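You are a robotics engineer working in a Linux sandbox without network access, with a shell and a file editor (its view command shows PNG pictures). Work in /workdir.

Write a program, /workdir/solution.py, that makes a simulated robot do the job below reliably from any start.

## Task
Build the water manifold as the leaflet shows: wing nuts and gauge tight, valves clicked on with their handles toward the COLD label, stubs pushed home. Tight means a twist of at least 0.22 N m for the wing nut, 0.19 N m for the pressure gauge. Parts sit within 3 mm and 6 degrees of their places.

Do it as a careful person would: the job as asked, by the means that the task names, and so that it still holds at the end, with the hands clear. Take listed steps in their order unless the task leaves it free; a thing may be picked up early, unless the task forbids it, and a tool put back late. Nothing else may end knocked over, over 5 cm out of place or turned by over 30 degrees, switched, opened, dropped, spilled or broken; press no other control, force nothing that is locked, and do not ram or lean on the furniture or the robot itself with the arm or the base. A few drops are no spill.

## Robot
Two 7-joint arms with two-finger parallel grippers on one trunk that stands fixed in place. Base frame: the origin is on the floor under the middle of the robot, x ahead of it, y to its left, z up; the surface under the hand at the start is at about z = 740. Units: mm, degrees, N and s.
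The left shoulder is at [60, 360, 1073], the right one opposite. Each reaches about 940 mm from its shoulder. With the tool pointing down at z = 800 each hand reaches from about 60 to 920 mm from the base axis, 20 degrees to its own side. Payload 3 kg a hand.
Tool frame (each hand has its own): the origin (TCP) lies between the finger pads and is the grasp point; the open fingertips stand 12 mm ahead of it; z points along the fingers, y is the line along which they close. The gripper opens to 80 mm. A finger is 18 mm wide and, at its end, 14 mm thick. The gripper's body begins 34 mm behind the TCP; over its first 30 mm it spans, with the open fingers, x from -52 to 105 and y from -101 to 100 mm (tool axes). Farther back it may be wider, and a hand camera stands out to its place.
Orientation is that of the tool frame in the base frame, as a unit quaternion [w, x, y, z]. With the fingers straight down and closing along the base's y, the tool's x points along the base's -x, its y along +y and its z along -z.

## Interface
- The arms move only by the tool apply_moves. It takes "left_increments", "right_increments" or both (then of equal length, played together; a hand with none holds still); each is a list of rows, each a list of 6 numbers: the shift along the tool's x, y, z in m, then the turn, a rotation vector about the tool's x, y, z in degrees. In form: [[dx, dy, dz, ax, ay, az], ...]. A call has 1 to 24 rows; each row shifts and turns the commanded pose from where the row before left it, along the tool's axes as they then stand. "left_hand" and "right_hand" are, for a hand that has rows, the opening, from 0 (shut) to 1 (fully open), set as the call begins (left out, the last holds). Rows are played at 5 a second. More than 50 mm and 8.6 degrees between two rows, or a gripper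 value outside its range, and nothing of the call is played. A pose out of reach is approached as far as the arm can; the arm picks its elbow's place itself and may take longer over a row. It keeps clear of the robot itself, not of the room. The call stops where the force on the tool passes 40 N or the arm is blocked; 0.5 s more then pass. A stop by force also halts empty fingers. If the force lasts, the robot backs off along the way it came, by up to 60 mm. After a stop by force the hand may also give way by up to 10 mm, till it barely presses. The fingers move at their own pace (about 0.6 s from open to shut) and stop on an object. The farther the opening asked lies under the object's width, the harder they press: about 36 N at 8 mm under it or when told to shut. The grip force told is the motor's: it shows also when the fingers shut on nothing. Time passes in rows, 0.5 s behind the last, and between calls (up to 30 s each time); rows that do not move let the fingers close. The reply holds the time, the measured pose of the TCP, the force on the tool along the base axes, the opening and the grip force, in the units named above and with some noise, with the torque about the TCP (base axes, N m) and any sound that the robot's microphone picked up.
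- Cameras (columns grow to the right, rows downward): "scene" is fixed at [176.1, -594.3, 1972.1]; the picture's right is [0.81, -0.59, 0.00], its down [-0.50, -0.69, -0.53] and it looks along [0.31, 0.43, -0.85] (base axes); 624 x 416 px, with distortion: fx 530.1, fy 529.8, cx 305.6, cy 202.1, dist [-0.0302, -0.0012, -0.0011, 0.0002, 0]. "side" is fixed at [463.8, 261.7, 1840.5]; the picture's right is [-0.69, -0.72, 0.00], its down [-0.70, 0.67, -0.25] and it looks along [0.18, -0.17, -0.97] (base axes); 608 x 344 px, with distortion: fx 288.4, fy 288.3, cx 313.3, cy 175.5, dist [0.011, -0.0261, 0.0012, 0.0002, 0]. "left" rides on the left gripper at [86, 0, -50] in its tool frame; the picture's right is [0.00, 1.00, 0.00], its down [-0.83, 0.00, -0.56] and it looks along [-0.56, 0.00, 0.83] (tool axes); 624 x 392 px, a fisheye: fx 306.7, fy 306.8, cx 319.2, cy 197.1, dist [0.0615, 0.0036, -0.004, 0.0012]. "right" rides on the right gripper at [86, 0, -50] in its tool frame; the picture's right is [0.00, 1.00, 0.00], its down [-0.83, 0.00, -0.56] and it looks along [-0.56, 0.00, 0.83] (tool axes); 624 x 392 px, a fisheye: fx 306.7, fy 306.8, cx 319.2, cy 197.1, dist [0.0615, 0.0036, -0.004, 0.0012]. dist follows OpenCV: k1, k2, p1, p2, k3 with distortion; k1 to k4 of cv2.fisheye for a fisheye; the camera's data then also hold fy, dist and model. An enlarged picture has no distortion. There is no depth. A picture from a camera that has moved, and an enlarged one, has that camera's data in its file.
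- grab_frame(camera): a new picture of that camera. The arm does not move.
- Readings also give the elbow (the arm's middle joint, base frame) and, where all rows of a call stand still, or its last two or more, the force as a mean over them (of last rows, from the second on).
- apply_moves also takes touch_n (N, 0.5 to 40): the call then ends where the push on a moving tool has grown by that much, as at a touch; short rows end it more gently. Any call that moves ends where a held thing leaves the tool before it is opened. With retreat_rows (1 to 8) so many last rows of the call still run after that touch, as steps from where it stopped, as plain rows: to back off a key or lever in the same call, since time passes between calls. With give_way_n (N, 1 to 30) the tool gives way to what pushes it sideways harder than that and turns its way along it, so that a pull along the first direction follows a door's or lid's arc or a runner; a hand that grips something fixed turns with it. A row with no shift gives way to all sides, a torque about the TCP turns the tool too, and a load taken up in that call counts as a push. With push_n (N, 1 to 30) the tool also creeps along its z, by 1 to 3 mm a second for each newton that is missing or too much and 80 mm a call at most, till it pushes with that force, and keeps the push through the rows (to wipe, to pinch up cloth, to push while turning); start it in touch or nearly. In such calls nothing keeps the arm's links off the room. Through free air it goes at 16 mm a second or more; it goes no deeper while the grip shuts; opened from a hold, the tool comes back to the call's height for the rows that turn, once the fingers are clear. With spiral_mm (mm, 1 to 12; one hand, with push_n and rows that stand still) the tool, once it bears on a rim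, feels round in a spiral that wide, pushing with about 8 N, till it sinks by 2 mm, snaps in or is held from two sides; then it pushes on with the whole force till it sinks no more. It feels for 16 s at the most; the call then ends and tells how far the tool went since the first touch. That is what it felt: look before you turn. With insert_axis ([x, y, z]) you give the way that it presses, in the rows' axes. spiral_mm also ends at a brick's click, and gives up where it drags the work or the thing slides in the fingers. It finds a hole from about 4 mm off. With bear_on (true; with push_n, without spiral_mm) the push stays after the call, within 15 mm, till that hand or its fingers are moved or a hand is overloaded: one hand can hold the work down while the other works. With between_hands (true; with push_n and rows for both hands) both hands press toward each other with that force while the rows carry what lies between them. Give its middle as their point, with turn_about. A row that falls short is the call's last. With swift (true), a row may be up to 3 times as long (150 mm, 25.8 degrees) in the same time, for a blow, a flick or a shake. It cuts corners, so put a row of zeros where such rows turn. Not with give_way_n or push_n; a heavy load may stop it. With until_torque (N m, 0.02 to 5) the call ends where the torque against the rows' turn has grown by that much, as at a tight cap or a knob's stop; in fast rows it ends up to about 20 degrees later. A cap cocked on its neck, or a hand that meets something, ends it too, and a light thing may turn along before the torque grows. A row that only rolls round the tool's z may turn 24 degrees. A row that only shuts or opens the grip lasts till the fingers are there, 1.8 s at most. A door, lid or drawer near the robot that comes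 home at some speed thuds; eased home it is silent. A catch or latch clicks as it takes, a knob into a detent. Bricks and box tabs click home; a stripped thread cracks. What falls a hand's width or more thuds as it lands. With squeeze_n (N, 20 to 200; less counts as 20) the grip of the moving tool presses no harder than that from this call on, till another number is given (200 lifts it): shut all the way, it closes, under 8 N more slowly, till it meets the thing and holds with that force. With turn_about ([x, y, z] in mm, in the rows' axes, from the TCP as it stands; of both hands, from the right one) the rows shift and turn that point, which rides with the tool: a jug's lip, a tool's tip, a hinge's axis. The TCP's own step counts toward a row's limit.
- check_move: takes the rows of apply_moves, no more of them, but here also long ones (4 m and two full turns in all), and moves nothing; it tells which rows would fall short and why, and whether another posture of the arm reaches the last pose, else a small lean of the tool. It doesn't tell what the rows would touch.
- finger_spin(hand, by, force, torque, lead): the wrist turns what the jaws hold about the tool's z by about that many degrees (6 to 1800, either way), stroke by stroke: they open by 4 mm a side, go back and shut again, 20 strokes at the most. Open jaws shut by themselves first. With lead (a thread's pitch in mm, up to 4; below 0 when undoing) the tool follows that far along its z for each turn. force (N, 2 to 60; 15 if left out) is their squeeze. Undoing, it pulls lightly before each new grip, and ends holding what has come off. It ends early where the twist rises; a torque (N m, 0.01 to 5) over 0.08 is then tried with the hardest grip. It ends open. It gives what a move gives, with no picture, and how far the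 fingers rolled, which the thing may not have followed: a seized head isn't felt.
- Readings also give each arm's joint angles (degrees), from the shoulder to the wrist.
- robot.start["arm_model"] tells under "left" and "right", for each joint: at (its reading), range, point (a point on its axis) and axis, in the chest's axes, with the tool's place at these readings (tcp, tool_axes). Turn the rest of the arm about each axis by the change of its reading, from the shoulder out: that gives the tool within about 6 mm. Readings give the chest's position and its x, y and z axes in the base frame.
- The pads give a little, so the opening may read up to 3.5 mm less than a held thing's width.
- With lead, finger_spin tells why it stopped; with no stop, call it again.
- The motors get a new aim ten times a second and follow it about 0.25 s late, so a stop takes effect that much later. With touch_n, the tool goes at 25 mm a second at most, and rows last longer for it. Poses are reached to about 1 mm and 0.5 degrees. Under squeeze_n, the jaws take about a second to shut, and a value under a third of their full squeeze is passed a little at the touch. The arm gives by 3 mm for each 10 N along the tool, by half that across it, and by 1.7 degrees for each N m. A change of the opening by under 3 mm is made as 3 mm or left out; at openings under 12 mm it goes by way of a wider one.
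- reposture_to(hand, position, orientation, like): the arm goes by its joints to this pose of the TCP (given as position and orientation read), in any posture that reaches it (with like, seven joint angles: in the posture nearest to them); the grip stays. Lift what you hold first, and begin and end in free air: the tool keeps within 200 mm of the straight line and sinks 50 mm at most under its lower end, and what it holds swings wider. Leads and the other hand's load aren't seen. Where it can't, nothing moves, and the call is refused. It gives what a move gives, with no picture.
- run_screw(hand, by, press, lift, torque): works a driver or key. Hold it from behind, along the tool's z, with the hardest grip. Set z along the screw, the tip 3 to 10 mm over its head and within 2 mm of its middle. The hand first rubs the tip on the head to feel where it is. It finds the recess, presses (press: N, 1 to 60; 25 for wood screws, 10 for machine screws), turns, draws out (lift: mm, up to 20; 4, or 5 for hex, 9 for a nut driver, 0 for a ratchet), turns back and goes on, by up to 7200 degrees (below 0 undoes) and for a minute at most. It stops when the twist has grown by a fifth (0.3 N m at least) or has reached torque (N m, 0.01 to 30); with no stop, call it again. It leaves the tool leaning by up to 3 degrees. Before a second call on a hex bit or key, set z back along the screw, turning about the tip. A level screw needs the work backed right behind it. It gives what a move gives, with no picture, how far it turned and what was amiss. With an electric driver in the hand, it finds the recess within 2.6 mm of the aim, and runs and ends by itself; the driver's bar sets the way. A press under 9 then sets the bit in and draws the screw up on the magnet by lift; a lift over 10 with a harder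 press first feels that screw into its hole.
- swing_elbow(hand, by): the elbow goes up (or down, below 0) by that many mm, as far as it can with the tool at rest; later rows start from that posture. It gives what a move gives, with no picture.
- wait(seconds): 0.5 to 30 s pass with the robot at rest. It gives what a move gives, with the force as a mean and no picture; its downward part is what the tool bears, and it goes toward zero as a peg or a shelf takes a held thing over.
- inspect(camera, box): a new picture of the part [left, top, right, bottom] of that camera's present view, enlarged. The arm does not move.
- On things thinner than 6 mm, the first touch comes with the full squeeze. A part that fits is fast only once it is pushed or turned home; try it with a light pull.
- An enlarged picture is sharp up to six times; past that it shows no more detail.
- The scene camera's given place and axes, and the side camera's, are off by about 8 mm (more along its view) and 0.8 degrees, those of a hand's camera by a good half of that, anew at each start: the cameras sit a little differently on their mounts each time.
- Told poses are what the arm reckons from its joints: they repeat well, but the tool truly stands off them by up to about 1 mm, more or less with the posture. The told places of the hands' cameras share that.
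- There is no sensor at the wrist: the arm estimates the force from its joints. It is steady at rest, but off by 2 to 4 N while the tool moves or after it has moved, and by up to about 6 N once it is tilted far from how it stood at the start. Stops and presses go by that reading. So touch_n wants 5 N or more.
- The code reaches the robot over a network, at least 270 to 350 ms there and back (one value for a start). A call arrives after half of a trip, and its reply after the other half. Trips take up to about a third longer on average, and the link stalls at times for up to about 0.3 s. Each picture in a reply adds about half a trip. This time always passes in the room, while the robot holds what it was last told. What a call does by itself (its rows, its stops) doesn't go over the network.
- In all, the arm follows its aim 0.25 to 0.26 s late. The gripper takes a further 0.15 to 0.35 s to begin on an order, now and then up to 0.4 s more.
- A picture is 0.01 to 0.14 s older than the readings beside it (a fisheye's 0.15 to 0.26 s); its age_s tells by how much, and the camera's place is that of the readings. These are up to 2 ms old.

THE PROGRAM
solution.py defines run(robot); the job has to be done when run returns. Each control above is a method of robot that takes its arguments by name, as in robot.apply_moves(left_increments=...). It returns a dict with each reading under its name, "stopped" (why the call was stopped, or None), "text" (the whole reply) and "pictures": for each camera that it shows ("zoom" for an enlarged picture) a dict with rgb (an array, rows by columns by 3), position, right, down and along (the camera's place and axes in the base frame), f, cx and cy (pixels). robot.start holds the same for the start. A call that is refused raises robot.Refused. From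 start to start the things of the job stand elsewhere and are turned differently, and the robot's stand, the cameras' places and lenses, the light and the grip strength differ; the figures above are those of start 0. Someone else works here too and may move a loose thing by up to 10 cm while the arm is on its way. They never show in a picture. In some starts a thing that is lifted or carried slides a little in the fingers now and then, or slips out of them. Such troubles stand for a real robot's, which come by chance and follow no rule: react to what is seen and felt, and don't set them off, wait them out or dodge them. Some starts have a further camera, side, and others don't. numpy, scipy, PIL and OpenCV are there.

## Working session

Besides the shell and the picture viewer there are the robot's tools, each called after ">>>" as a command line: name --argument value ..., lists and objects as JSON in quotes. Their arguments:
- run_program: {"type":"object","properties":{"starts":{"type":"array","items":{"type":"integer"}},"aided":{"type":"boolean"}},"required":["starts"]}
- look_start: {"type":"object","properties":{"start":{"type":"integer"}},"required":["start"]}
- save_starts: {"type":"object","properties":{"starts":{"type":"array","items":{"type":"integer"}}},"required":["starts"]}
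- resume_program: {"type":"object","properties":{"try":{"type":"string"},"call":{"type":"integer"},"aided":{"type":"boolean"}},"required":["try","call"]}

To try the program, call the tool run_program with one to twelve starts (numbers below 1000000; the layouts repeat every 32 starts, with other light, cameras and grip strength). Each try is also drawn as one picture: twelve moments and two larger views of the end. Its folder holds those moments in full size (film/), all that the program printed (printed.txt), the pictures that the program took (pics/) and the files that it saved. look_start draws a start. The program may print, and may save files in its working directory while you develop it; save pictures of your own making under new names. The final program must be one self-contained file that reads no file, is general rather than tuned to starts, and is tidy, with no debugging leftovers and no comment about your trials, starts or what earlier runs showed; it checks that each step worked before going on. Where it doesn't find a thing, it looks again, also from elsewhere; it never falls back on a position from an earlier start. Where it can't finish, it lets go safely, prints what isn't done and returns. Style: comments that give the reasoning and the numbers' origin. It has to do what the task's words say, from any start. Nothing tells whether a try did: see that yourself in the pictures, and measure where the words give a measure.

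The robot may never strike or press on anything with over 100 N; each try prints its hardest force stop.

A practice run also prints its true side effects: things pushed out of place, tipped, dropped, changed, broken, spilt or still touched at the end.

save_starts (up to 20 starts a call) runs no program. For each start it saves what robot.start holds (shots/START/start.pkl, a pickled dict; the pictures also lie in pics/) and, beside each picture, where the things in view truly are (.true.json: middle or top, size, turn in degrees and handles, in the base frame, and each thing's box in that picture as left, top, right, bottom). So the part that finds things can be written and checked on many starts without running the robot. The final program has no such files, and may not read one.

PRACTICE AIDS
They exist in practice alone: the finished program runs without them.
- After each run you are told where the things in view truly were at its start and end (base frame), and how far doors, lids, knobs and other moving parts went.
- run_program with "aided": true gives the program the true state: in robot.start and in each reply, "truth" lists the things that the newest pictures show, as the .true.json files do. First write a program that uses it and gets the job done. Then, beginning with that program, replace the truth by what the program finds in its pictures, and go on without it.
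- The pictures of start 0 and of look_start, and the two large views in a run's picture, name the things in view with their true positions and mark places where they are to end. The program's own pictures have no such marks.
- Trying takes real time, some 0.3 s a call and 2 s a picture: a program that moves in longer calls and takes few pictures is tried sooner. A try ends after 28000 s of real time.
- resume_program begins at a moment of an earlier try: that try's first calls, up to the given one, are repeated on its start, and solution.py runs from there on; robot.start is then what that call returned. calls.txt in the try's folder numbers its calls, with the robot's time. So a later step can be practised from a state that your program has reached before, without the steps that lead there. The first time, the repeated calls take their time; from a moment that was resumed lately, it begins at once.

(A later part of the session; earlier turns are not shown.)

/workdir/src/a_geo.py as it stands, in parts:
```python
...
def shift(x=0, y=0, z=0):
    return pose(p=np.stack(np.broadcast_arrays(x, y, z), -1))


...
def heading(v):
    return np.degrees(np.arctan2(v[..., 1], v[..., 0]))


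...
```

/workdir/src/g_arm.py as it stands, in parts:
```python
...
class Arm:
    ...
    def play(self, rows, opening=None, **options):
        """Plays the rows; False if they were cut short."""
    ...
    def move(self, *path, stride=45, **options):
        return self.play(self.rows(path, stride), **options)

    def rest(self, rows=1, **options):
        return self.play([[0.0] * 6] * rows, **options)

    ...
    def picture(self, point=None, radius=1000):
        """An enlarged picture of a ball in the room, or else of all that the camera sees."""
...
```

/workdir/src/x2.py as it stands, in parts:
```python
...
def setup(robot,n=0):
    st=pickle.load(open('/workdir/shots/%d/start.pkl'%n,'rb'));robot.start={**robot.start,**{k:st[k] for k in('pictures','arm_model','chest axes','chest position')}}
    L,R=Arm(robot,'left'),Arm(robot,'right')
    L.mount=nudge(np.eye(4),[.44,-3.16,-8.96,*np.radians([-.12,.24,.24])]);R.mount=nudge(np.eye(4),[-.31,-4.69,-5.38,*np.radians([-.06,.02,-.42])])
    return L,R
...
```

```bash
cd /workdir; cat src/a_geo.py src/b_shape.py src/c_parts.py
```

```text
import itertools

import cv2
import numpy as np
from scipy.spatial import ConvexHull, cKDTree
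from scipy.spatial.transform import Rotation as Rot


# ---------------------------------------------------------------------------------------------
# Poses: 4 x 4 matrices in mm, singly or in stacks
# ---------------------------------------------------------------------------------------------

def pose(R=np.eye(3), p=(0, 0, 0)):
    R, p = np.asarray(R, float), np.asarray(p, float)
    T = np.zeros(np.broadcast_shapes(R.shape[:-2], p.shape[:-1]) + (4, 4))
    T[..., :3, :3], T[..., :3, 3], T[..., 3, 3] = R, p, 1
    return T


def shift(x=0, y=0, z=0):
    return pose(p=np.stack(np.broadcast_arrays(x, y, z), -1))


def turn(axis, degrees):
    vector = np.multiply.outer(np.radians(degrees), np.eye(3)['xyz'.index(axis)])
    return pose(Rot.from_rotvec(vector).as_matrix())


def inv(T):
    R = np.swapaxes(T[..., :3, :3], -1, -2)
    return pose(R, -(R @ T[..., :3, 3:])[..., 0])


def apply(T, points):
    points = np.asarray(points, float)
    if points.ndim == 1:
        return T[..., :3, :3] @ points + T[..., :3, 3]
    return points @ np.swapaxes(T[..., :3, :3], -1, -2) + T[..., None, :3, 3]


def nudge(T, step):
    """T shifted by step[:3] and turned about its own origin by the rotation vector step[3:]."""
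    step = np.asarray(step, float)
    return pose(Rot.from_rotvec(step[..., 3:]).as_matrix() @ T[..., :3, :3],
                T[..., :3, 3] + step[..., :3])


def offset(A, B):
    """The step with which nudge takes A to B."""
    R = B[..., :3, :3] @ np.swapaxes(A[..., :3, :3], -1, -2)
    return np.concatenate([B[..., :3, 3] - A[..., :3, 3], Rot.from_matrix(R).as_rotvec()], -1)


def norm(v):
    return np.linalg.norm(v, axis=-1)


def unit(v):
    return v / np.maximum(norm(v), 1e-12)[..., None]


def angle(a, b):
    return np.degrees(np.arccos(np.clip((unit(a) * unit(b)).sum(-1), -1, 1)))


def heading(v):
    return np.degrees(np.arctan2(v[..., 1], v[..., 0]))


def ramp(value, low, high):
    return np.clip((value - low) / (high - low), 0, 1)


UP = np.array([0., 0, 1])
DOWN = turn('y', 180)       # the tool pointing down, its camera toward the robot


# ---------------------------------------------------------------------------------------------
# Shapes: every thing is a set of convex pieces, each in one colour
# ---------------------------------------------------------------------------------------------

WOOD, BRASS, RED, BLUE, BLACK, GREY, SEAM, UNSURE = range(8)


def box(x, y, z):
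    """Corners of a box; a single number stands for a half width."""
    return np.array(list(itertools.product(*[(-s, s) if np.isscalar(s) else s for s in (x, y, z)])),
                    float)


def lathe(*profile, sides=32):
    """Corners of a round or many-sided piece about z, from (radius, height) pairs."""
    a = np.arange(sides) * 2 * np.pi / sides
    return np.vstack([np.c_[r * np.cos(a), r * np.sin(a), np.full(sides, z)] for r, z in profile])


def prism(axis, span, *outline):
    """Corners of an outline drawn out along one axis."""
    return np.vstack([np.insert(np.array(outline, float), 'xyz'.index(axis), s, 1) for s in span])


class Shape:
    """Points along the edges and on the skin of a set of (corners, colour) pieces."""

    def __init__(self, pieces, spacing):
        self.hulls = [ConvexHull(corners) for corners, _ in pieces]
        planes = [np.unique(hull.equations.round(6), axis=0) for hull in self.hulls]
        self.first = np.cumsum([0] + [len(p) for p in planes[:-1]])
        self.planes = np.vstack(planes)
        self.corners = np.vstack([corners for corners, _ in pieces])
        self.middle = (self.corners.min(0) + self.corners.max(0)) / 2
        self.radius = norm(self.corners - self.middle).max()
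        self.spacing = spacing
        edges, skin = [], []
        for hull, (_, colour) in zip(self.hulls, pieces):
            edges += self._edges(hull, colour)
            skin += self._skin(hull, colour)
        edges, skin = np.vstack(edges), np.vstack(skin)
        edges = edges[self.distance(edges[:, :3]) > -0.15]
        skin = skin[self.distance(skin[:, :3] + 0.05 * skin[:, 3:6]) > 0]
        self.edge, self.tangent, self.side_a, self.side_b, rest = np.split(edges, [3, 6, 9, 12], 1)
        self.length, self.edge_colour = rest[:, 0], rest[:, 1].astype(int)
        self.sharp = angle(self.side_a, self.side_b) > 25
        skin = skin[np.random.default_rng(0).permutation(len(skin))]
        self.skin, self.normal, self.colour = skin[:, :3], skin[:, 3:6], skin[:, 6].astype(int)

    def _edges(self, hull, colour):
        rows, normals = [], hull.equations[:, :3]
        for i, neighbours in enumerate(hull.neighbors):
            for k, j in enumerate(neighbours):
                if j > i and normals[i] @ normals[j] < 0.9999:
                    a, b = hull.points[np.delete(hull.simplices[i], k)]
                    n = int(np.ceil(norm(b - a) / self.spacing))
                    rest = np.r_[unit(b - a), normals[i], normals[j], norm(b - a) / n, colour]
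                    along = (np.arange(n)[:, None] + 0.5) / n
                    rows.append(np.c_[a + along * (b - a), np.tile(rest, (n, 1))])
        return rows

    def _skin(self, hull, colour):
        rng = np.random.default_rng(0)
        a, b, c = hull.points[hull.simplices].transpose(1, 0, 2)
        area = np.cumsum(norm(np.cross(b - a, c - a))) / 2
        marks = np.arange(0.5, max(1, area[-1] / self.spacing ** 2)) * self.spacing ** 2
        face = np.minimum(np.searchsorted(area, marks), len(area) - 1)
        w = rng.dirichlet([1, 1, 1], len(face))
        points = w[:, :1] * a[face] + w[:, 1:2] * b[face] + w[:, 2:] * c[face]
        return [np.c_[points, hull.equations[face, :3], np.full(len(face), colour)]]

    def distance(self, points):
        """Roughly how far points lie outside the shape; below 0 inside."""
        heights = points @ self.planes[:, :3].T + self.planes[:, 3]
        return np.maximum.reduceat(heights, self.first, 1).min(1)

    def hides(self, points, eye, swell=-0.2):
        """Which lines from the points to the eye pass through a piece."""
        heights = points @ self.planes[:, :3].T + self.planes[:, 3] - swell
        rates = (eye - points) @ self.planes[:, :3].T
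        crossing = -heights / np.where(np.abs(rates) < 1e-9, 1e-9, rates)
        enter = np.maximum.reduceat(np.where(rates < 0, crossing, 0), self.first, 1)
        leave = np.minimum.reduceat(np.where(rates >= 0, crossing, 1), self.first, 1)
        return (np.maximum(enter, 0) < np.minimum(leave, 1)).any(1)

    def outline(self, eye):
        """The edge points that an eye sees, and which of them lie on a piece's rim."""
        a = ((eye - self.edge) * self.side_a).sum(1) > 0
        b = ((eye - self.edge) * self.side_b).sum(1) > 0
        seen = np.flatnonzero((a != b) | (a & b & self.sharp))
        seen = seen[~self.hides(self.edge[seen], eye)]
        return seen, (a != b)[seen]


# ---------------------------------------------------------------------------------------------
# The parts, as measured in close pictures (mm). Each stands upright on z = 0 of its own frame.
# ---------------------------------------------------------------------------------------------

# On the board, x points to the inlets and y to the HOT label.
LANE, STUD, CRADLE_FLOOR, STUD_TOP = 42, 122, 24, 71
BAR, PORT_TOP = 28, 42                  # a manifold's square body and the top of its ports
PORTS = {BLUE: (-75, -25, 25), RED: (-50, 50)}
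GAUGE_PORT = 79


def mouth(radius, z, outward):
    """The rim of a hole, as a wafer that only lends its edge to the fit."""
    return lathe((radius, z), (radius, z + 0.25 * outward)), UNSURE


def board_shape():
    pieces = [(box(170, 85, (0, 18)), WOOD),
              (box(24.7, (-81, -67.3), (18, 18.3)), BLUE), (box(24.7, (67.3, 81), (18, 18.3)), RED)]
    wall = prism('x', (102, 138), (14.6, 24), (14.6, 32), (17.5, 36), (21, 36), (21, 24))
    stop = prism('y', (-14, 14), (140.3, 24), (140.3, 25.7), (143, 29), (147, 29), (147, 24))
    for end in ([1, 1, 1], [-1, 1, 1]):
        pieces.append((box((102, 147), 70, (18, CRADLE_FLOOR)) * end, BLACK))
        pieces.append(((lathe((4, 24), (4, 70), (3, STUD_TOP)) + [STUD, 0, 0]) * end, UNSURE))
        pieces += [((corners + [0, y, 0]) * end, BLACK)
                   for y in (LANE, -LANE) for corners in (wall, wall * [1, -1, 1], stop)]
    return Shape(pieces, 5)


def manifold_shape(colour):
    """The inlet is at the +x end."""
    section = [(y * a, 14 + z * b) for a, b in ((14, 12.7), (12.7, 14)) for y in (1, -1) for z in (1, -1)]
    lengthwise = shift(z=14) @ turn('y', 90)
    port = lambda x, r: (lathe((r, 27), (r, PORT_TOP - 1.4), (r - 1.4, PORT_TOP)) + [x, 0, 0], BRASS)
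    return Shape([(box((98.7, 140), 14.1, (0, BAR)), colour), (box((-140, -94.7), 14.1, (0, BAR)), colour),
                  (prism('x', (-94.7, 98.7), *section), GREY), (box((-94.7, 98.7), 14.1, (9, 19)), colour),
                  (apply(lengthwise, lathe((9.5, 140), (9.5, 149.5), sides=6)), BRASS),
                  (apply(lengthwise, lathe((7.5, 149.5), (7.5, 163), (6.5, 164))), BRASS)]
                 + [port(x, 6.2) for x in PORTS[colour]] + [port(GAUGE_PORT, 6)] * (colour == BLUE), 3.5)


def strap_shape():
    """Its length lies along y; the legs are bevelled to slip over the manifolds."""
    leg = prism('x', (-12, 12), (56.7, 11), (61, 11), (61, 0), (60, 0), (56.7, 4))
    return Shape([(box(12, 61, (11, 16)), GREY), (leg, GREY), (leg * [1, -1, 1], GREY),
                  mouth(4.8, 16, 1)], 2.5)


def stub_shape(colour):
    return Shape([(lathe((6.5, 0), (7.8, 1.5), (7.8, 88.5), (6.5, 90)), colour),
                  mouth(5.5, 90, 1), mouth(5.5, 0, -1)], 2.5)


def valve_shape(colour):
    """The narrow bore is below, the wide one above, and the handle on the -y side."""
    stem = apply(shift(z=26) @ turn('x', 90), lathe((3.3, 10), (3.3, 18), sides=16))
    belly = lathe((11.5, 15), (12.4, 20), (12.7, 26), (12.4, 31), (12, 36))
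    return Shape([(lathe((11.5, 0), (11.5, 15)), BRASS), (belly, BRASS), (lathe((12, 36), (12, 56)), BRASS),
                  (stem, BRASS), (box(3.8, (-23.8, -18), (12.7, 39.3)), colour),
                  mouth(8.4, 0, -1), mouth(10, 56, 1)], 2)


def nut_shape():
    wing = prism('y', (-2, 2), (7.5, 2), (12, 2), (21.8, 12.5), (21.8, 22), (13, 22), (7.5, 11))
    return Shape([(lathe((8.9, 0), (8.9, 11)), GREY), (wing, GREY), (wing * [-1, 1, 1], GREY),
                  mouth(4.3, 11, 1), mouth(4.8, 0, -1)], 1.5)


def gauge_shape():
    return Shape([(lathe((10.5, 0), (10.5, 13)), BRASS), (lathe((10, 13), (10, 30)), BRASS),
                  (lathe((22, 30), (25, 33), (25, 51), (24, 52)), BLACK),
                  (lathe((23.4, 52), (23.4, 52.3)), UNSURE), mouth(7, 0, -1)], 2.5)


def peg_board_shape(x, y, *pegs):
    return Shape([(box(x, y, (0, 9.7)), WOOD)]
                 + [(lathe((5, 9.7), (5, 20), sides=16) + [*at, 0], WOOD) for at in pegs], 3)


def rack_shape():
    return Shape([(box(112, 25, (0, 33)), WOOD)], 4)


def leaflet_shape():
    """A tent card whose face leans back by 20 degrees."""
    return Shape([(prism('y', (-214, 214), (-100, 0), (12, 310), (96, 0)), GREY)], 8)
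```

```bash
cd /workdir; cat src/d_vision.py src/kin.py src/g_arm.py
```

```text
# ---------------------------------------------------------------------------------------------
# Seeing: a coarse search by colour, then a fit of the shape's edges to the pictures
# ---------------------------------------------------------------------------------------------

# The hand camera's nominal place in the tool frame.
CAMERA = pose(np.transpose([[0, 1, 0], [-0.827, 0, -0.5622], [-0.5622, 0, 0.827]]), [86.3, 0, -51])


def tints(rgb):
    """Red over green, green over blue and brightness, as logarithms: light only adds to them."""
    logs = np.log(cv2.GaussianBlur(rgb.astype(np.float32), (0, 0), 0.8) + 8)
    return logs[..., 0] - logs[..., 1], logs[..., 1] - logs[..., 2], logs.mean(2)


def sample(image, uv):
    uv = uv.astype(np.float32)
    return cv2.remap(image, uv[..., 0], uv[..., 1], cv2.INTER_LINEAR)


class View:
    """One enlarged picture of a hand camera; these have no distortion."""

    def __init__(self, picture, arm):
        self.arm = arm
        self.told = pose(np.transpose([picture['right'], picture['down'], picture['along']]),
                         picture['position'])
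        self.f, self.centre = picture['f'], np.array([picture['cx'], picture['cy']])
        self.slack = np.zeros(3)        # how far the arm truly stood off its told pose
        self.rgb = picture['rgb']
        smooth = cv2.GaussianBlur(self.rgb.astype(np.float32), (0, 0), 0.9)
        self.slopes = [cv2.Sobel(smooth, -1, *d) / 8 for d in ((1, 0), (0, 1))]
        self.free = np.zeros(self.rgb.shape[:2], np.float32)
        self.free[3:-3, 3:-3] = 1
        for corners in finger_corners(arm.opening):
            self.paint(self.free, apply(self.tool, corners), 0, 6)
        self.maps = self._classify()

    @property
    def camera(self):
        return shift(*self.slack) @ self.told @ self.arm.mount

    @property
    def tool(self):
        return shift(*self.slack) @ self.told @ inv(CAMERA)

    def _classify(self):
        """How much each pixel looks like each colour. The bench's wood is the reference, which
        takes out the camera's cast and exposure; the ramps lie midway between the colours."""
        red, yellow, light = tints(self.rgb)
        if self.arm.wood is None:
            self.arm.wood = np.median(red[self.free > 0]), np.median(yellow[self.free > 0])
        red, yellow = red - self.arm.wood[0], yellow - self.arm.wood[1]
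        woody = (np.abs(red) < 0.07) & (np.abs(yellow) < 0.12) & (light > 4.2)
        light = light - (np.median(light[woody]) if woody.sum() > 2000 else 5.05)
        maps = np.zeros((8,) + light.shape, np.float32)
        maps[RED] = ramp(red, 0.3, 0.55)
        maps[BLUE] = ramp(-yellow, 0.33, 0.5) * ramp(-red, 0.1, 0.25)
        maps[BRASS] = ramp(yellow + 0.55 * np.maximum(light, -1.1), 0.15, 0.4) * (1 - maps[RED])
        plain = 1 - maps[[RED, BLUE, BRASS]].max(0)
        maps[BLACK] = ramp(-light - 0.7 * np.maximum(yellow, -0.2), 0.55, 0.85) * plain
        maps[BLACK] *= 1 - ramp(yellow + 0.5 * light, -0.35, -0.15)
        maps[GREY] = ramp(-red - yellow, 0.13, 0.28) * plain * (1 - maps[BLACK])
        maps[WOOD] = plain * (1 - maps[BLACK]) * (1 - maps[GREY])
        # Wood on wood shows only by a seam of shadow.
        steep = np.hypot(*[np.abs(s).mean(2) for s in self.slopes])
        pure = cv2.erode(plain * (1 - maps[GREY]), np.ones((5, 5)))
        maps[SEAM] = cv2.GaussianBlur(cv2.dilate(ramp(steep, 3, 10) * pure, np.ones((3, 3))), (0, 0), 1)
        return maps

    def project(self, points):
        local = apply(inv(self.camera), points)
        depth = np.maximum(local[..., 2], 1)
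        return self.f * local[..., :2] / depth[..., None] + self.centre, depth

    def paint(self, image, corners, value, grow=0):
        uv = np.clip(self.project(corners)[0], -9000, 9000).round().astype(np.int32)
        rim = cv2.convexHull(uv)
        cv2.fillConvexPoly(image, rim, value)
        if grow:
            cv2.polylines(image, [rim], True, value, 2 * grow + 1)

    def shows(self, point, radius=0):
        uv, depth = self.project(point)
        margin = radius * self.f / depth
        return depth > 30 and (uv > -margin).all() and (uv < self.rgb.shape[1::-1] + margin).all()


def in_the_way(thing, others, eye):
    """The other things whose outline may overlap this one's."""
    line = thing.middle - eye
    spread = lambda t: np.degrees(np.arcsin(min(1, t.shape.radius / norm(t.middle - eye))))
    return [o for o in others if o is not thing
            and angle(o.middle - eye, line) < spread(o) + spread(thing)]


class EdgeSearch:
    """The edges of the picture that lie across a thing's outline, within reach mm of it."""

    def __init__(self, thing, view, others, reach):
        shape, camera = thing.shape, view.camera
        eye = camera[:3, 3]
        seen, rim = shape.outline(apply(inv(thing.T), eye))
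        points = apply(thing.T, shape.edge[seen])
        uv, depth = view.project(points)
        keep = sample(view.free, uv[None])[0] > 0.99 if len(seen) else np.zeros(0, bool)
        for other in in_the_way(thing, others, eye):
            into = inv(other.T)
            keep[keep] = ~other.shape.hides(apply(into, points[keep]), apply(into, eye), 0.3)
        self.count = keep.sum()
        if not self.count:
            return
        seen, rim, points, uv, depth = seen[keep], rim[keep], points[keep], uv[keep], depth[keep]
        R = thing.T[:3, :3]
        along = view.project(points + shape.tangent[seen] @ R.T)[0] - uv
        across = unit(along)[:, ::-1] * [1, -1]
        outward = view.project(points + (shape.side_a + shape.side_b)[seen] @ R.T)[0] - uv
        across *= np.where((outward * across).sum(1) < 0, -1, 1)[:, None]
        self.scale = view.f / np.median(depth)
        # Each sample counts by the length of edge that it stands for.
        self.weight = np.minimum(norm(along) * shape.length[seen] / 4, 1.5)
        self.points = points
        # The shift of an edge in the picture for a shift of its point in the room.
        self.rate = np.c_[across * view.f, -((uv - view.centre) * across).sum(1)] / depth[:, None]
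        self.rate = self.rate @ camera[:3, :3].T

        self.span = int(max(reach * self.scale, 3)) + 2
        steps = np.arange(-self.span, self.span + 1)
        line = uv[:, None] + steps[:, None] * across[:, None]
        gx, gy = (sample(s, line) for s in view.slopes)
        nx, ny = across.T[:, :, None, None]
        steep = norm(gx * nx + gy * ny)
        left, mid, right = steep[:, :-2], steep[:, 1:-1], steep[:, 2:]
        strength = np.maximum(mid - norm(gx * ny - gy * nx)[:, 1:-1] - 1, 0)
        strength *= (mid >= left) & (mid > right) & (sample(view.free, line)[:, 1:-1] > 0.99)
        where = steps[1:-1] + 0.5 * (left - right) / np.minimum(left - 2 * mid + right, -1e-6)
        merit = strength / (strength + 4)
        # On a rim the true edge has the piece's own colour inside and another outside.
        colours = shape.edge_colour[seen]
        for colour in set(colours[rim]) - {WOOD, UNSURE}:
            rows = rim & (colours == colour)
            out = 2 * across[rows, None]
            inner, outer = (sample(view.maps[colour], line[rows, 1:-1] + s) for s in (-out, out))
            merit[rows] *= 0.45 + 0.55 * ramp(inner - outer, 0, 0.5)
        best = np.argsort(-merit, 1)[:, :5]
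        self.where, self.merit, strength = (np.take_along_axis(a, best, 1) for a in (where, merit, strength))
        self.strong = strength / (strength + 1.5)
        self.J = np.c_[self.rate, np.cross(points - thing.middle, self.rate)]

    def match(self, moved, width):
        """For each sample, once moved by so many pixels: its edge, and how much to trust it."""
        trust = self.merit / (1 + ((self.where - moved[..., None]) / width) ** 2) ** 2
        best = trust.argmax(-1)
        return self.where[np.arange(self.count), best], trust.max(-1) * self.weight

    def support(self):
        """How much of the outline lies on an edge, and how much outline there is."""
        near = np.exp(-(self.where / (0.9 + 0.25 * self.scale)) ** 2)
        return ((self.strong * near).max(1) * self.weight).sum(), self.weight.sum()


def searches_for(thing, views, others, reach):
    found = [(view, EdgeSearch(thing, view, others, reach)) for view in views
             if view.shows(thing.middle, thing.shape.radius)]
    return [(view, s) for view, s in found if s.count]


def snap(thing, views, others, reach):
    """Moves the thing to the best of many short fits. One alone may catch on a parallel edge."""
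    searches = [s for _, s in searches_for(thing, views, others, reach)]
    spread = np.minimum(thing.give, reach / np.repeat([2, 2.5 * thing.shape.radius], 3))
    steps = np.random.default_rng(0).normal(size=(40, 6)) * spread * np.linspace(0, 1.2, 40)[:, None]
    for narrowing in (0.3, 0.3, 0.2, 0.2, 0.12, 0.12, 0.06):
        H, g = np.tile(np.diag(thing.give ** -2), (len(steps), 1, 1)), np.zeros_like(steps)
        score = -((steps / thing.give) ** 2).sum(1) / 2
        for s in searches:
            width = max(narrowing * reach * s.scale, 1.5)
            target, trust = s.match(steps @ s.J.T, width)
            weighted = s.J.T * trust[:, None] / max(1.5, width / 2) ** 2
            H += weighted @ s.J
            g += (weighted @ target[..., None])[..., 0]
            score += trust.sum(1)
        steps = np.linalg.solve(H, g[..., None])[..., 0]
    thing.budge(steps[score.argmax()])


def fit(things, views, others=(), reaches=(2, 1), slack=0.5, calibrate=False):
    """Moves the things till their outlines lie on the edges in all views (Gauss-Newton).

    A thing's give says how far it may leave its pose. Each view may be off by slack mm, the arm's
    own error; with calibrate, the cameras' mounts are found as well."""
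    arms = list(dict.fromkeys(view.arm for view in views)) if calibrate else []
    slacks, mounts = 6 * len(things), 6 * len(things) + 3 * len(views)
    prior = np.concatenate([thing.give for thing in things] + [np.full(3 * len(views), slack)]
                           + [[5, 5, 5, 0.01, 0.01, 0.01]] * len(arms)) ** -2.0
    drift = np.concatenate([np.zeros(slacks)] + [view.slack for view in views]
                           + [offset(np.eye(4), arm.mount) for arm in arms])
    for reach in reaches:
        terms = []
        for i, thing in enumerate(things):
            for view, s in searches_for(thing, views, [*things, *others], reach):
                index = [6 * i + np.arange(6), slacks + 3 * views.index(view) + np.arange(3)]
                J = [s.J, -s.rate]
                if calibrate:
                    index.append(mounts + 6 * arms.index(view.arm) + np.arange(6))
                    lever = np.cross(s.points - view.camera[:3, 3], s.rate)
                    J += [-s.rate @ view.told[:3, :3], -lever @ view.told[:3, :3]]
                terms.append((s, np.concatenate(index), np.hstack(J)))
        step = np.zeros(len(prior))
        for narrowing in (0.6, 0.6, 0.45, 0.45, 0.3, 0.3):
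            H, g = np.diag(prior), -prior * drift
            for s, index, J in terms:
                width = max(narrowing * reach * s.scale, 1.3)
                target, trust = s.match(J @ step[index], width)
                # Neighbouring samples share their errors, so each counts as 1.5 px uncertain.
                weighted = J.T * trust / max(1.5, width / 2) ** 2
                H[np.ix_(index, index)] += weighted @ J
                g[index] += weighted @ target
            step = np.linalg.solve(H, g)
        drift += step
        for i, thing in enumerate(things):
            thing.budge(step[6 * i:6 * i + 6])
        for j, view in enumerate(views):
            view.slack = view.slack + step[slacks + 3 * j:slacks + 3 * j + 3]
        for k, arm in enumerate(arms):
            arm.mount = nudge(arm.mount, step[mounts + 6 * k:mounts + 6 * k + 6])


def edge_score(thing, views, others=()):
    """The share of the thing's visible outline that lies on edges in the pictures."""
    hit, length = sum((s.support() for _, s in searches_for(thing, views, others, 0.5)), np.array([0, 10]))
    return hit / length
class Chain:
    """Forward and inverse kinematics of one arm, for many postures at once."""

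    def __init__(self, start, hand):
        model = start['arm_model'][hand]
        chest = pose(np.array(start['chest axes'], float).T, start['chest position'])
        self.at = np.radians(model['at'])
        self.lo, self.hi = np.radians(model['range']).T
        self.point = apply(chest, np.array(model['point'], float))
        self.axis = unit(np.array(model['axis'], float) @ chest[:3, :3].T)
        axes = Rot.from_matrix(np.array(model['tool_axes'], float).T).as_matrix()
        self.tool = chest @ pose(axes, model['tcp'])
        self.cross = np.array([np.cross(np.eye(3), a) for a in self.axis])

    def forward(self, q):
        """Tool poses, and each joint's point and axis, for the postures q (n x 7)."""
        R, p = np.tile(np.eye(3), (len(q), 1, 1)), np.zeros((len(q), 3))
        points, axes = [], []
        for k, cross in enumerate(self.cross):
            points.append(p + R @ self.point[k])
            axes.append(R @ self.axis[k])
            a = (q[:, k] - self.at[k])[:, None, None]
            R = R @ (np.eye(3) + np.sin(a) * cross + (1 - np.cos(a)) * (cross @ cross))
            p = points[-1] - R @ self.point[k]
        return pose(R, p) @ self.tool, np.stack(points, 1), np.stack(axes, 1)

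    def solve(self, goals, q, rounds=40, margin=0.12):
        """Damped least squares from the postures q; tells also which goals were reached."""
        q = np.array(np.broadcast_to(q, (len(goals), 7)), float)
        for _ in range(rounds + 1):
            T, points, axes = self.forward(q)
            turn = Rot.from_matrix(goals[:, :3, :3] @ T[:, :3, :3].transpose(0, 2, 1)).as_rotvec()
            error = np.hstack([(goals[:, :3, 3] - T[:, :3, 3]) / 300, turn])
            miss = np.linalg.norm(error, axis=1)
            if miss.max() < 1e-3:
                break
            J = np.concatenate([np.cross(axes, T[:, None, :3, 3] - points) / 300, axes], 2)
            # A joint near its limit is made stiff, so that the others take over.
            free = np.clip(np.minimum(q - self.lo, self.hi - q) / 0.5 - margin, 0.1, 1)[:, :, None]
            A = J.transpose(0, 2, 1) @ (free * J) + 2e-3 * np.eye(6)
            step = (free * J @ np.linalg.solve(A, error[:, :, None]))[:, :, 0]
            step /= np.maximum(1, np.abs(step).max(1, keepdims=True) / 0.4)
            q = np.clip(q + step, self.lo + margin, self.hi - margin)
        return q, miss < 3e-3
# ---------------------------------------------------------------------------------------------
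# One arm, its gripper and its camera
# ---------------------------------------------------------------------------------------------

def finger_corners(opening):
    """Both fingers as boxes in the tool frame: the tip and the thicker root."""
    h = opening / 2
    return [corners * [1, side, 1] for side in (1, -1)
            for corners in (box(9, (h, h + 14), (-5, 12)), box(10.5, (h + 1, h + 26), (-34, -5)))]


class Arm:
    def __init__(self, robot, name):
        self.robot, self.name = robot, name
        self.chain = Chain(robot.start, name)
        self.lens = robot.start['pictures'][name]
        self.mount, self.wood = np.eye(4), None
        self.read(robot.start)
        self.aim = self.T       # the commanded pose, from which rows start

    def read(self, reply):
        own = lambda key: np.array(reply[f'{self.name}_{key}'], float)
        self.T = pose(Rot.from_quat(np.roll(own('orientation'), -1)).as_matrix(), own('position'))
        self.q = np.radians(own('joint angles'))
        self.opening, self.force, self.twist = own('opening'), own('wrist_force'), own('ft_torque')
        self.stopped, self.text = reply.get('stopped'), reply.get('text', '')

    def rows(self, path, stride=45, swing=8.2):
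        """Rows through the poses of path; a pose given twice makes a pause."""
        rows, T = [], self.aim
        for goal in path:
            step = offset(T, goal)
            n = int(np.ceil(max(norm(step[:3]) / stride, np.degrees(norm(step[3:])) / swing, 1)))
            poses = nudge(T, np.arange(n + 1)[:, None] / n * step)
            local = offset(np.eye(4), inv(poses[:-1]) @ poses[1:])
            rows += np.c_[local[:, :3] / 1000, np.degrees(local[:, 3:])].tolist()
            T = goal
        return rows

    def play(self, rows, opening=None, **options):
        """Plays the rows; False if they were cut short."""
        if opening is not None:
            options[f'{self.name}_hand'] = float(np.clip(opening / 80, 0, 1))
        for i in range(0, len(rows), 24):
            self.read(self.robot.apply_moves(**{f'{self.name}_increments': rows[i:i + 24]}, **options))
            for row in np.array(rows[i:i + 24]):
                self.aim = self.aim @ nudge(np.eye(4), np.r_[1000 * row[:3], np.radians(row[3:])])
            if self.stopped or 'out of reach' in self.text or 'push_n' in options:
                self.aim = self.T
            if self.stopped or 'out of reach' in self.text:
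                return False
        return True

    def move(self, *path, stride=45, **options):
        return self.play(self.rows(path, stride), **options)

    def rest(self, rows=1, **options):
        return self.play([[0.0] * 6] * rows, **options)

    def reposture(self, goal, q):
        self.read(self.robot.reposture_to(
            hand=self.name, position=goal[:3, 3].tolist(), like=np.degrees(q).tolist(),
            orientation=np.roll(Rot.from_matrix(goal[:3, :3]).as_quat(), 1).tolist()))
        self.aim = self.T if self.stopped else goal

    def picture(self, point=None, radius=1000):
        """An enlarged picture of a ball in the room, or else of all that the camera sees."""
        size = np.array(self.lens['rgb'].shape[1::-1])
        local = UP if point is None else apply(inv(self.T @ CAMERA), point)
        # In a fisheye, pixels go with angles. Below 52 px the enlargement shows nothing more.
        middle = unit(local[:2]) * np.radians(angle(local, UP)) * self.lens['f']
        half = np.clip(np.arctan(radius / norm(local)) * self.lens['f'], 52, size[1] / 2 - 2)
        middle = np.clip(middle + [self.lens['cx'], self.lens['cy']], half, size - half)
        frame = np.r_[middle - half, middle + half].astype(int).tolist()
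        return View(self.robot.inspect(camera=self.name, box=frame)['pictures']['zoom'], self)
```

```bash
cd /workdir; cat src/x2.py; cat /tmp/e3.py; cat tools/x.sh; cat tools/base.py; tail -15 runs/013_start0/calls.txt
```

```text
import pickle
np.set_printoptions(precision=2,suppress=True,linewidth=170)
SIGN={'left':1,'right':-1}
def best_q(arm,T):
    ch=arm.chain;s=SIGN[arm.name];az=np.degrees(np.arctan2(T[1,3]-360*s,T[0,3]-60))*-s
    seeds=np.radians([[az*.6,10,az*.4,120,0,60,q7] for q7 in(-170,-90,-10,70)])
    q,ok=ch.solve(np.repeat(T[None],4,0),seeds,80)
    cost=(((q-(ch.lo+ch.hi)/2)/(ch.hi-ch.lo)*2)**4).sum(1)+100*~ok
    return q[cost.argmin()],ok[cost.argmin()]
def rep(arm,T):
    q,ok=best_q(arm,T);assert ok,T
    arm.reposture(T,q)
class Th:
    def __init__(s,shape,T,give=(10,10,.5,.002,.002,.3)): s.shape=shape;s.T=T;s.give=np.array(give,float)
    @property
    def middle(s): return apply(s.T,s.shape.middle)
    def budge(s,step): s.T=nudge(s.T@shift(*s.shape.middle),step)@shift(*-s.shape.middle)
def draw(view,things,name):
    im=view.rgb.copy()
    for t in things:
        if not view.shows(t.middle,t.shape.radius): continue
        s=EdgeSearch(t,view,list(things),1)
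        if not s.count: continue
        for u in view.project(s.points)[0]: cv2.circle(im,tuple((u*16).round().astype(int)),int(10),(0,255,0),-1,cv2.LINE_AA,4)
    cv2.imwrite(name+'.png',im[...,::-1])
def say(arm,tag,full=False):
    print(tag,'p',arm.T[:3,3],'F',arm.force,'M',arm.twist,'open',arm.opening,'stop',arm.stopped)
    if full: print('   ',arm.text.replace('\n',' | '))
def six(A,B): return offset(A,B)*[1,1,1,57.3,57.3,57.3]
def setup(robot,n=0):
    st=pickle.load(open('/workdir/shots/%d/start.pkl'%n,'rb'));robot.start={**robot.start,**{k:st[k] for k in('pictures','arm_model','chest axes','chest position')}}
    L,R=Arm(robot,'left'),Arm(robot,'right')
    L.mount=nudge(np.eye(4),[.44,-3.16,-8.96,*np.radians([-.12,.24,.24])]);R.mount=nudge(np.eye(4),[-.31,-4.69,-5.38,*np.radians([-.06,.02,-.42])])
    return L,R
BOARD=shift(674.6,66.5,740)@turn('z',-87.59)
import re
def say(arm,tag,full=False):
    t=[p for p in arm.text.split('\n') if not re.match(r'(left|right)_|chest|t:|stops so far|right joints|left joints',p)]
    print(tag,'p',arm.T[:3,3],'F',arm.force,'M',arm.twist,'open',arm.opening,*[p[:200] for p in t])
def fixed(shape,T): return Th(shape,T,(3,3,.5,.002,.002,.02))
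def assembly():
    return [fixed(board_shape(),BOARD),fixed(manifold_shape(BLUE),BOARD@shift(0,-LANE,24)),fixed(manifold_shape(RED),BOARD@shift(0,LANE,24))]
def pick(arm,th,tool,width,tag,others=(),hover=55):
    G=inv(tool)@th.T
    arm.move(shift(z=hover)@tool,opening=width+12)
    v=arm.picture(th.middle,th.shape.radius+25);T0=th.T;snap(th,[v],others,8);snap(th,[v],others,4);fit([th],[v],others,slack=.01);draw(v,[th],tag+'_pick');print(tag,'seen',six(T0,th.T),'score %.2f'%edge_score(th,[v],others))
    tool=shift(*(apply(th.T,apply(inv(G),[0,0,0]))-tool[:3,3]))@tool if abs(th.T[2,2])>2 else th.T@inv(G)
    arm.move(shift(z=25)@tool);arm.move(tool,touch_n=8);say(arm,tag+' down')
    arm.rest(opening=0);say(arm,tag+' shut')
    G=inv(arm.aim)@th.T
    return G
def inhand(arm,th,G,scene,tag,radius=60):
    v=arm.picture(apply(arm.T@G,[0,0,0]) if radius<200 else None,radius);th.T=v.tool@G;th.give=np.array([3,3,3,.1,.1,.1]);snap(th,[v],scene,7);snap(th,[v],scene,4);fit([th]+scene,[v],slack=.01);draw(v,[th]+scene,tag+'_held')
    G2=inv(v.tool)@th.T;print(tag,'slid (tool axes)',six(G,G2),'score %.2f'%edge_score(th,[v],scene),'aim-told',six(arm.aim,v.tool)[:3]);return G2,inv(v.tool)@arm.aim
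def lower(arm,goal,tag,force=8,fast=3,over=3):
    if offset(arm.aim,goal)[2]<-fast-1: arm.move(shift(z=fast)@goal,touch_n=force,stride=4);say(arm,tag+' near')
    if not arm.stopped: arm.move(shift(z=-over)@goal,touch_n=force,stride=1);say(arm,tag+' touch')
    print('   off',six(goal,arm.T))

def see(arm,th,others,tag,reach=5,radius=25):
    v=arm.picture(th.middle,th.shape.radius+radius);T0=th.T;snap(th,[v],others,reach);snap(th,[v],others,3);fit([th],[v],others,slack=.01);draw(v,[th,*others],tag);print(tag,'seen',six(T0,th.T),'score %.2f'%edge_score(th,[v],others));return v
def tq(arm,tag): print('   ',tag,'z %.1f'%arm.T[2,3],'yaw %.0f'%heading(arm.T[:3,0]),'F',arm.force,'Mz',arm.twist[2],'open',arm.opening,(arm.stopped or '')[:90],*re.findall(r'(?:sound|heard).*',arm.text))
def run(robot):
    L,R=setup(robot);R.wood=L.wood=(0.2,0.25)
    board,cold,hot=assembly();sc=[board,cold,hot]
    s=Th(strap_shape(),np.eye(4));G=inv(shift(0,0,15)@turn('z',90)@DOWN)
    G,D=inhand(R,s,G,sc,'strap',100)
    goal=board.T@shift(STUD,0,41)@turn('z',180);R.move(shift(z=23)@goal@inv(G)@D);lower(R,goal@inv(G)@D,'strap',fast=2)
    R.rest(opening=36);R.move(shift(z=60)@R.aim);s.T=goal;see(R,s,sc,'strap_done');sc.append(s);s.give=np.array([1,1,.5,.002,.002,.02])
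    R.move(shift(z=60)@R.aim)
    n=Th(nut_shape(),shift(516,-286,748.9)@turn('z',-37)@turn('x',90)@shift(0,0,-11))
    rep(R,shift(516,-286,870)@DOWN)
    v=R.picture(n.middle,50);best=[]
    for a in(0,180):
        t=Th(n.shape,shift(516,-286,748.9)@turn('z',-37+a)@turn('x',90)@shift(0,0,-11));snap(t,[v],[],6);fit([t],[v],slack=.01);best.append((edge_score(t,[v]),a,t))
    print([b[:2] for b in best]);n=max(best)[2]
    az=heading(-n.T[:3,2]);print('az',az)
    tool=shift(*apply(n.T,[0,0,17.3]))@shift(z=7.4)@turn('z',az)@turn('y',-48)@turn('z',180)@DOWN
    print('cam z',apply(tool,[86,0,-51]))
    rep(R,shift(z=120)@tool);G=pick(R,n,tool,44,'nut')
    R.move(shift(z=80)@R.aim);G,D=inhand(R,n,G,[],'nut',40)
    P=shift(520,-280,740)@turn('z',heading(n.T[:3,0]))
    P=min((P@turn('x',a) for a in(10,-10)),key=lambda P:angle((P@inv(G))[:3,2],-UP));P=shift(z=1.6)@P
    tool=P@inv(G);print('tilt',angle(tool[:3,2],-UP),'cam',apply(tool,[105,0,-55]))
    R.move(shift(z=60)@tool,shift(z=20)@tool);lower(R,tool,'stand',over=2);R.rest(opening=58);R.move(shift(z=70)@R.aim)
    n.T=shift(520,-280,740)@turn('z',heading(n.T[:3,0]));n.give=np.array([10,10,.5,.002,.002,.3])
    tool=min((n.T@shift(z=20)@turn('z',a)@DOWN for a in(90,-90)),key=lambda T:T[0,0])
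    R.move(shift(z=70)@tool);G=pick(R,n,tool,44,'nut2')
    R.move(shift(z=110)@R.aim)
    goal=shift(*apply(board.T,[STUD,0,71]))@inv(G)@pose(p=[0,0,0]);Rt=turn('z',90)@DOWN
    tool=pose(Rt[:3,:3],apply(board.T,[STUD,0,71+20+12]));R.move(shift(z=20)@tool,tool);print(np.degrees(R.q))
    G,D=inhand(R,n,G,sc,'nut2',45)
    goal=shift(*apply(board.T,[STUD,0,71]))@turn('z',heading(n.T[:3,0]));R.move(shift(z=4)@goal@inv(G)@D);lower(R,goal@inv(G)@D,'nut',force=6,fast=2,over=5)
    R.rest(3);tq(R,'rest')
#!/bin/bash
cd /workdir; cat src/a_geo.py src/b_shape.py src/c_parts.py src/d_vision.py src/kin.py src/g_arm.py src/x2.py $1 > solution.py
import pickle,json,glob,time,sys
for f in('a_geo','b_shape','c_parts','d_vision'): exec(open(f'/workdir/src/{f}.py').read())
np.set_printoptions(precision=2,suppress=True,linewidth=170)
def finger_corners(opening):
    h=opening/2
    return [c*[1,s,1] for s in(1,-1) for c in(box(10,(h-1.5,h+15),(-6,13)),box(11.5,(h+2,h+28),(-36,-6)))]
class A:
    def __init__(s,n): s.name=n;s.mount=np.eye(4);s.wood=None;s.opening=80
class Th:
    def __init__(s,shape,T,give=(10,10,10,.3,.3,.3)): s.shape=shape;s.T=T;s.give=np.array(give,float)
    @property
    def middle(s): return apply(s.T,s.shape.middle)
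    def budge(s,step): s.T=nudge(s.T@shift(*s.shape.middle),step)@shift(*-s.shape.middle)
def draw(view,things,scale=1,others=(),crop=None):
    im=cv2.resize(view.rgb,None,fx=scale,fy=scale,interpolation=cv2.INTER_CUBIC);eye=view.camera[:3,3]
    for t in things:
        if not view.shows(t.middle,t.shape.radius): continue
        s=EdgeSearch(t,view,list(things)+list(others),1)
        if not s.count: continue
        for u in (view.project(s.points)[0]+.5)*scale-.5: cv2.circle(im,tuple((u*16).round().astype(int)),int(10),(0,255,0),-1,cv2.LINE_AA,4)
    return im
def hs(ims):
    h=max(i.shape[0] for i in ims);return np.hstack([np.pad(i,((0,h-i.shape[0]),(0,3),(0,0))) for i in ims])
def vs(ims):
    w=max(i.shape[1] for i in ims);return np.vstack([np.pad(i,((0,3),(0,w-i.shape[1]),(0,0))) for i in ims])
def tile(ims,n,f='/workdir/v/a.png'): cv2.imwrite(f,vs([hs(ims[i:i+n]) for i in range(0,len(ims),n)])[...,::-1])
def six(A,B): return offset(A,B)*[1,1,1,57.3,57.3,57.3]
def loadpics(run):
    out={}
    for f in sorted(glob.glob(f'/workdir/runs/{run}/pics/*zoom*.json')):
        if 'true' in f: continue
        d=json.load(open(f));d['rgb']=cv2.imread(f[:-5]+'.png')[...,::-1].copy();out[f.split('/')[-1][:-5]]=d
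    return out
75 121.6 s apply_moves
76 122.9 s apply_moves
77 128.1 s apply_moves
78 129.2 s apply_moves
79 129.5 s inspect
80 130.9 s apply_moves
81 132.8 s apply_moves
82 134.7 s apply_moves
83 136.2 s apply_moves
84 138.7 s apply_moves
85 139.0 s inspect
86 140.4 s apply_moves
87 141.5 s apply_moves
88 143.8 s apply_moves
89 145.2 s apply_moves
```

```bash
cd /workdir; cat > /tmp/e4.py <<'E'
def tq(arm,tag): print('   ',tag,'p',arm.T[:3,3],'yaw %.0f'%heading(arm.T[:3,0]),'q7 %.0f'%np.degrees(arm.q[6]),'F',arm.force,'M',arm.twist,'open',arm.opening,(arm.stopped or '')[:90],*re.findall(r'(?:sound|heard).*',arm.text))
def run(robot):
    L,R=setup(robot);R.wood=L.wood=(0.2,0.25)
    R.rest(3);tq(R,'rest');print(R.text)
    for i in range(8):
        ok=R.move(shift(z=-1.5)@R.aim,stride=.75,touch_n=6);tq(R,'down')
        if not ok or R.force[2]>6: break
    R.rest(3);tq(R,'rest')
    v=R.picture(R.T[:3,3],50);cv2.imwrite('n0.png',v.rgb[...,::-1])
    for i in range(4):
        R.play([[0,0,0,0,0,15]]*3,until_torque=.3,push_n=4);tq(R,'turn');
    print(R.text)
E
tools/x.sh /tmp/e4.py
```

```text
(no output)
```

>>> resume_program --try "013_start0" --call 89

```text
start 0: the program ran to its end; ended at 164 s after 14 calls; force stops 0; side effects: wm nut0 is still touched; picture: runs/014_start0/film.png
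truly, at the start (base frame, mm): manifold backboard middle [674.0, 66.0, 775.0], turned -88.0 degrees; cold manifold middle [543.0, 60.0, 761.0], turned -89.0 degrees; pipe stub middle [791.0, -182.0, 793.0], turned -60.0 degrees; pipe stub middle [837.0, -261.0, 793.0], turned -60.0 degrees; pipe stub middle [860.0, -301.0, 793.0], turned -60.0 degrees; hot manifold middle [826.0, 18.0, 761.0], turned -90.0 degrees; pipe stub middle [814.0, -222.0, 793.0], turned -60.0 degrees; pipe stub middle [883.0, -341.0, 793.0], turned -60.0 degrees; clamp strap middle [710.0, -346.0, 748.0], turned -15.0 degrees; clamp strap middle [621.0, -190.0, 748.0], turned 159.0 degrees; shutoff valve middle [516.0, 479.0, 756.0], turned 155.0 degrees; shutoff valve middle [595.0, 335.0, 760.0], turned -38.0 degrees; shutoff valve middle [587.0, 397.0, 761.0], turned -108.0 degrees; shutoff valve middle [819.0, 250.0, 751.0], turned -90.0 degrees; shutoff valve middle [516.0, 390.0, 751.0], turned 115.0 degrees; wing nut middle [516.0, -286.0, 749.0], turned -37.0 degrees
truly, at the end (base frame, mm): manifold backboard middle [674.0, 66.0, 775.0], turned -88.0 degrees; cold manifold middle [633.0, 53.0, 785.0], turned -88.0 degrees; pipe stub middle [791.0, -182.0, 793.0], turned -60.0 degrees; pipe stub middle [837.0, -261.0, 793.0], turned -60.0 degrees; pipe stub middle [860.0, -301.0, 793.0], turned -60.0 degrees; hot manifold middle [717.0, 56.0, 785.0], turned -88.0 degrees; pipe stub middle [814.0, -222.0, 793.0], turned -60.0 degrees; pipe stub middle [883.0, -341.0, 793.0], turned -60.0 degrees; clamp strap middle [679.0, -55.0, 789.0], turned 92.0 degrees; clamp strap middle [621.0, -190.0, 748.0], turned 159.0 degrees; shutoff valve middle [516.0, 479.0, 756.0], turned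 155.0 degrees; shutoff valve middle [595.0, 335.0, 760.0], turned -38.0 degrees; shutoff valve middle [587.0, 397.0, 761.0], turned -108.0 degrees; shutoff valve middle [819.0, 250.0, 751.0], turned -90.0 degrees; shutoff valve middle [516.0, 390.0, 751.0], turned 115.0 degrees; wing nut middle [680.0, -56.0, 815.0], turned -179.0 degrees
force: [-0.85, 1.09, -0.03]
right_ft_torque: [-0.26, -0.14, -0.1]
right_opening: 42.6
right_finger_force: 35.7
right_joint angles: [44.0, 43.2, -20.1, 95.6, 18.4, 41.5, -74.2]
right_elbow: [276.0, -191.0, 1251.0]
right joints allow a turn about the tool's z of: [210.0, -170.0]
chest position: [0.2, 0.1, 1073.0]
chest axes: [[1.0, 0.0, 0.0], [0.0, 1.0, 0.0], [0.0, 0.0, 1.0]]
stops so far: 2, the hardest at 40 N
    down p [679.5 -56.  830.5] yaw -90 q7 -74 F [-1.2  0.7  2. ] M [-0.27 -0.14 -0.11] open 42.6 
    down p [679.3 -56.3 830.1] yaw -90 q7 -74 F [-2.1  0.3  4.1] M [-0.31 -0.1  -0.09] open 42.6 
    down p [679.  -56.3 826. ] yaw -90 q7 -74 F [-1.5 -0.6  0.2] M [-0.32 -0.08 -0.04] open 42.6 
    down p [679.1 -56.5 825.9] yaw -90 q7 -74 F [-4.4  0.   1.6] M [-0.43 -0.18 -0.07] open 42.6 
    down p [679.2 -56.5 826. ] yaw -90 q7 -74 F [-5.3 -0.4  3.4] M [-0.45 -0.17 -0.07] open 42.6 
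    down p [679.2 -56.5 825.9] yaw -90 q7 -74 F [-6.4 -1.   5.4] M [-0.43 -0.17 -0.08] open 42.6 
    down p [679.2 -56.5 826. ] yaw -90 q7 -74 F [-1.4  2.5 -0.9] M [-0.43 -0.21 -0.07] open 42.6 stopped in row 2 (right hand): the force on the tool changed by as much as was asked; the 
    rest p [679.2 -56.5 826. ] yaw -90 q7 -74 F [-3.7  0.8 -0.4] M [-0.43 -0.24 -0.03] open 42.6 
    turn p [678.8 -56.2 825.8] yaw -135 q7 -33 F [-6.6  0.7  4.4] M [-0.64 -0.2   0.02] open 42.6 
    turn p [678.9 -55.7 825.2] yaw -180 q7 9 F [-6.3  2.7  1.9] M [-0.74 -0.13 -0.1 ] open 42.6 
    turn p [679.2 -55.7 824.5] yaw 135 q7 50 F [-1.4  3.   1.9] M [-0.58  0.14 -0.02] open 42.6 
    turn p [679.4 -55.7 824.4] yaw 90 q7 92 F [-3.2  4.1  2.9] M [-0.23 -0.04 -0.06] open 42.6 
t: 163.4
left_position: [350.6, 519.5, 1050.1]
left_orientation: [-0.001, 0.002, 1.0, 0.0]
left_wrist_force: [-2.4, -0.3, -1.6]
left_ft_torque: [0.01, -0.29, -0.12]
left_opening: 80.0
left_finger_force: 0.0
left_joint angles: [-12.3, -39.8, -15.8, 157.3, -11.5, 61.9, -19.2]
left_elbow: [-83.1, 351.9, 1367.0]
right_position: [679.4, -55.7, 824.4]
right_orientation: [0.021, 0.708, 0.706, 0.02]
right_wrist_force: [-3.2, 4.1, 2.9]
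right_ft_torque: [-0.23, -0.04, -0.06]
right_opening: 42.6
right_finger_force: 36.4
right_joint angles: [63.7, 53.9, -44.9, 93.1, 45.3, 49.6, 91.9]
right_elbow: [241.0, -126.0, 1212.0]
right joints allow a turn about the tool's z of: [30.0, -350.0]
chest position: [0.1, 0.1, 1073.0]
chest axes: [[1.0, 0.0, 0.0001], [0.0, 1.0, 0.0], [-0.0001, 0.0, 1.0]]
stops so far: 2, the hardest at 40 N
```

```bash
cd /workdir; head -c 600 runs/014_start0/printed.txt; tail -3 runs/014_start0/calls.txt; cat > /tmp/e5.py <<'E'
def tq(arm,tag): print('   ',tag,'p',arm.T[:3,3],'yaw %.0f'%heading(arm.T[:3,0]),'F',arm.force,'Mz',arm.twist[2],'open',arm.opening,(arm.stopped or '')[:190],*re.findall(r'(?:sound|heard).*',arm.text))
def run(robot):
    L,R=setup(robot);R.wood=L.wood=(0.2,0.25)
    for k in range(9):
        R.rest(opening=56)
        R.play([[0,0,0,0,0,-22.5]]*8);R.rest(opening=0);tq(R,'grip')
        ok=R.play([[0,0,0,0,0,15]]*12,until_torque=.25,push_n=3);tq(R,'turn')
        if not ok:
            R.rest(3);tq(R,'rest');print(R.text[-400:]);break
E
tools/x.sh /tmp/e5.py
```

```text
    rest p [679.6 -55.9 830.7] yaw -90 q7 -74 F [-0.9  1.2 -0.1] M [-0.26 -0.14 -0.1 ] open 42.6 
t: 146.3
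left_position: [350.7, 519.5, 1050.0]
left_orientation: [-0.001, 0.002, 1.0, 0.0]
left_wrist_force: [-2.4, 0.2, -1.3]
left_mean force: [-2.27, 0.22, -1.23]
left_ft_torque: [-0.02, -0.27, 0.0]
left_opening: 80.0
left_finger_force: 0.1
left_joint angles: [-12.3, -39.8, -15.8, 157.3, -11.5, 61.9, -19.2]
left_elbow: [-83.1, 351.9, 1367.0]
right_position: [679.6, -55.9, 830.7]
right_orientation: [0.021, -0.706, 0.707, -0.02]
right_wrist_force: [-0.9, 1.2, -0.1]
right_mean force: [-0.85, 1.09, 101 160.5 s apply_moves
102 162.0 s apply_moves
103 163.4 s apply_moves
```

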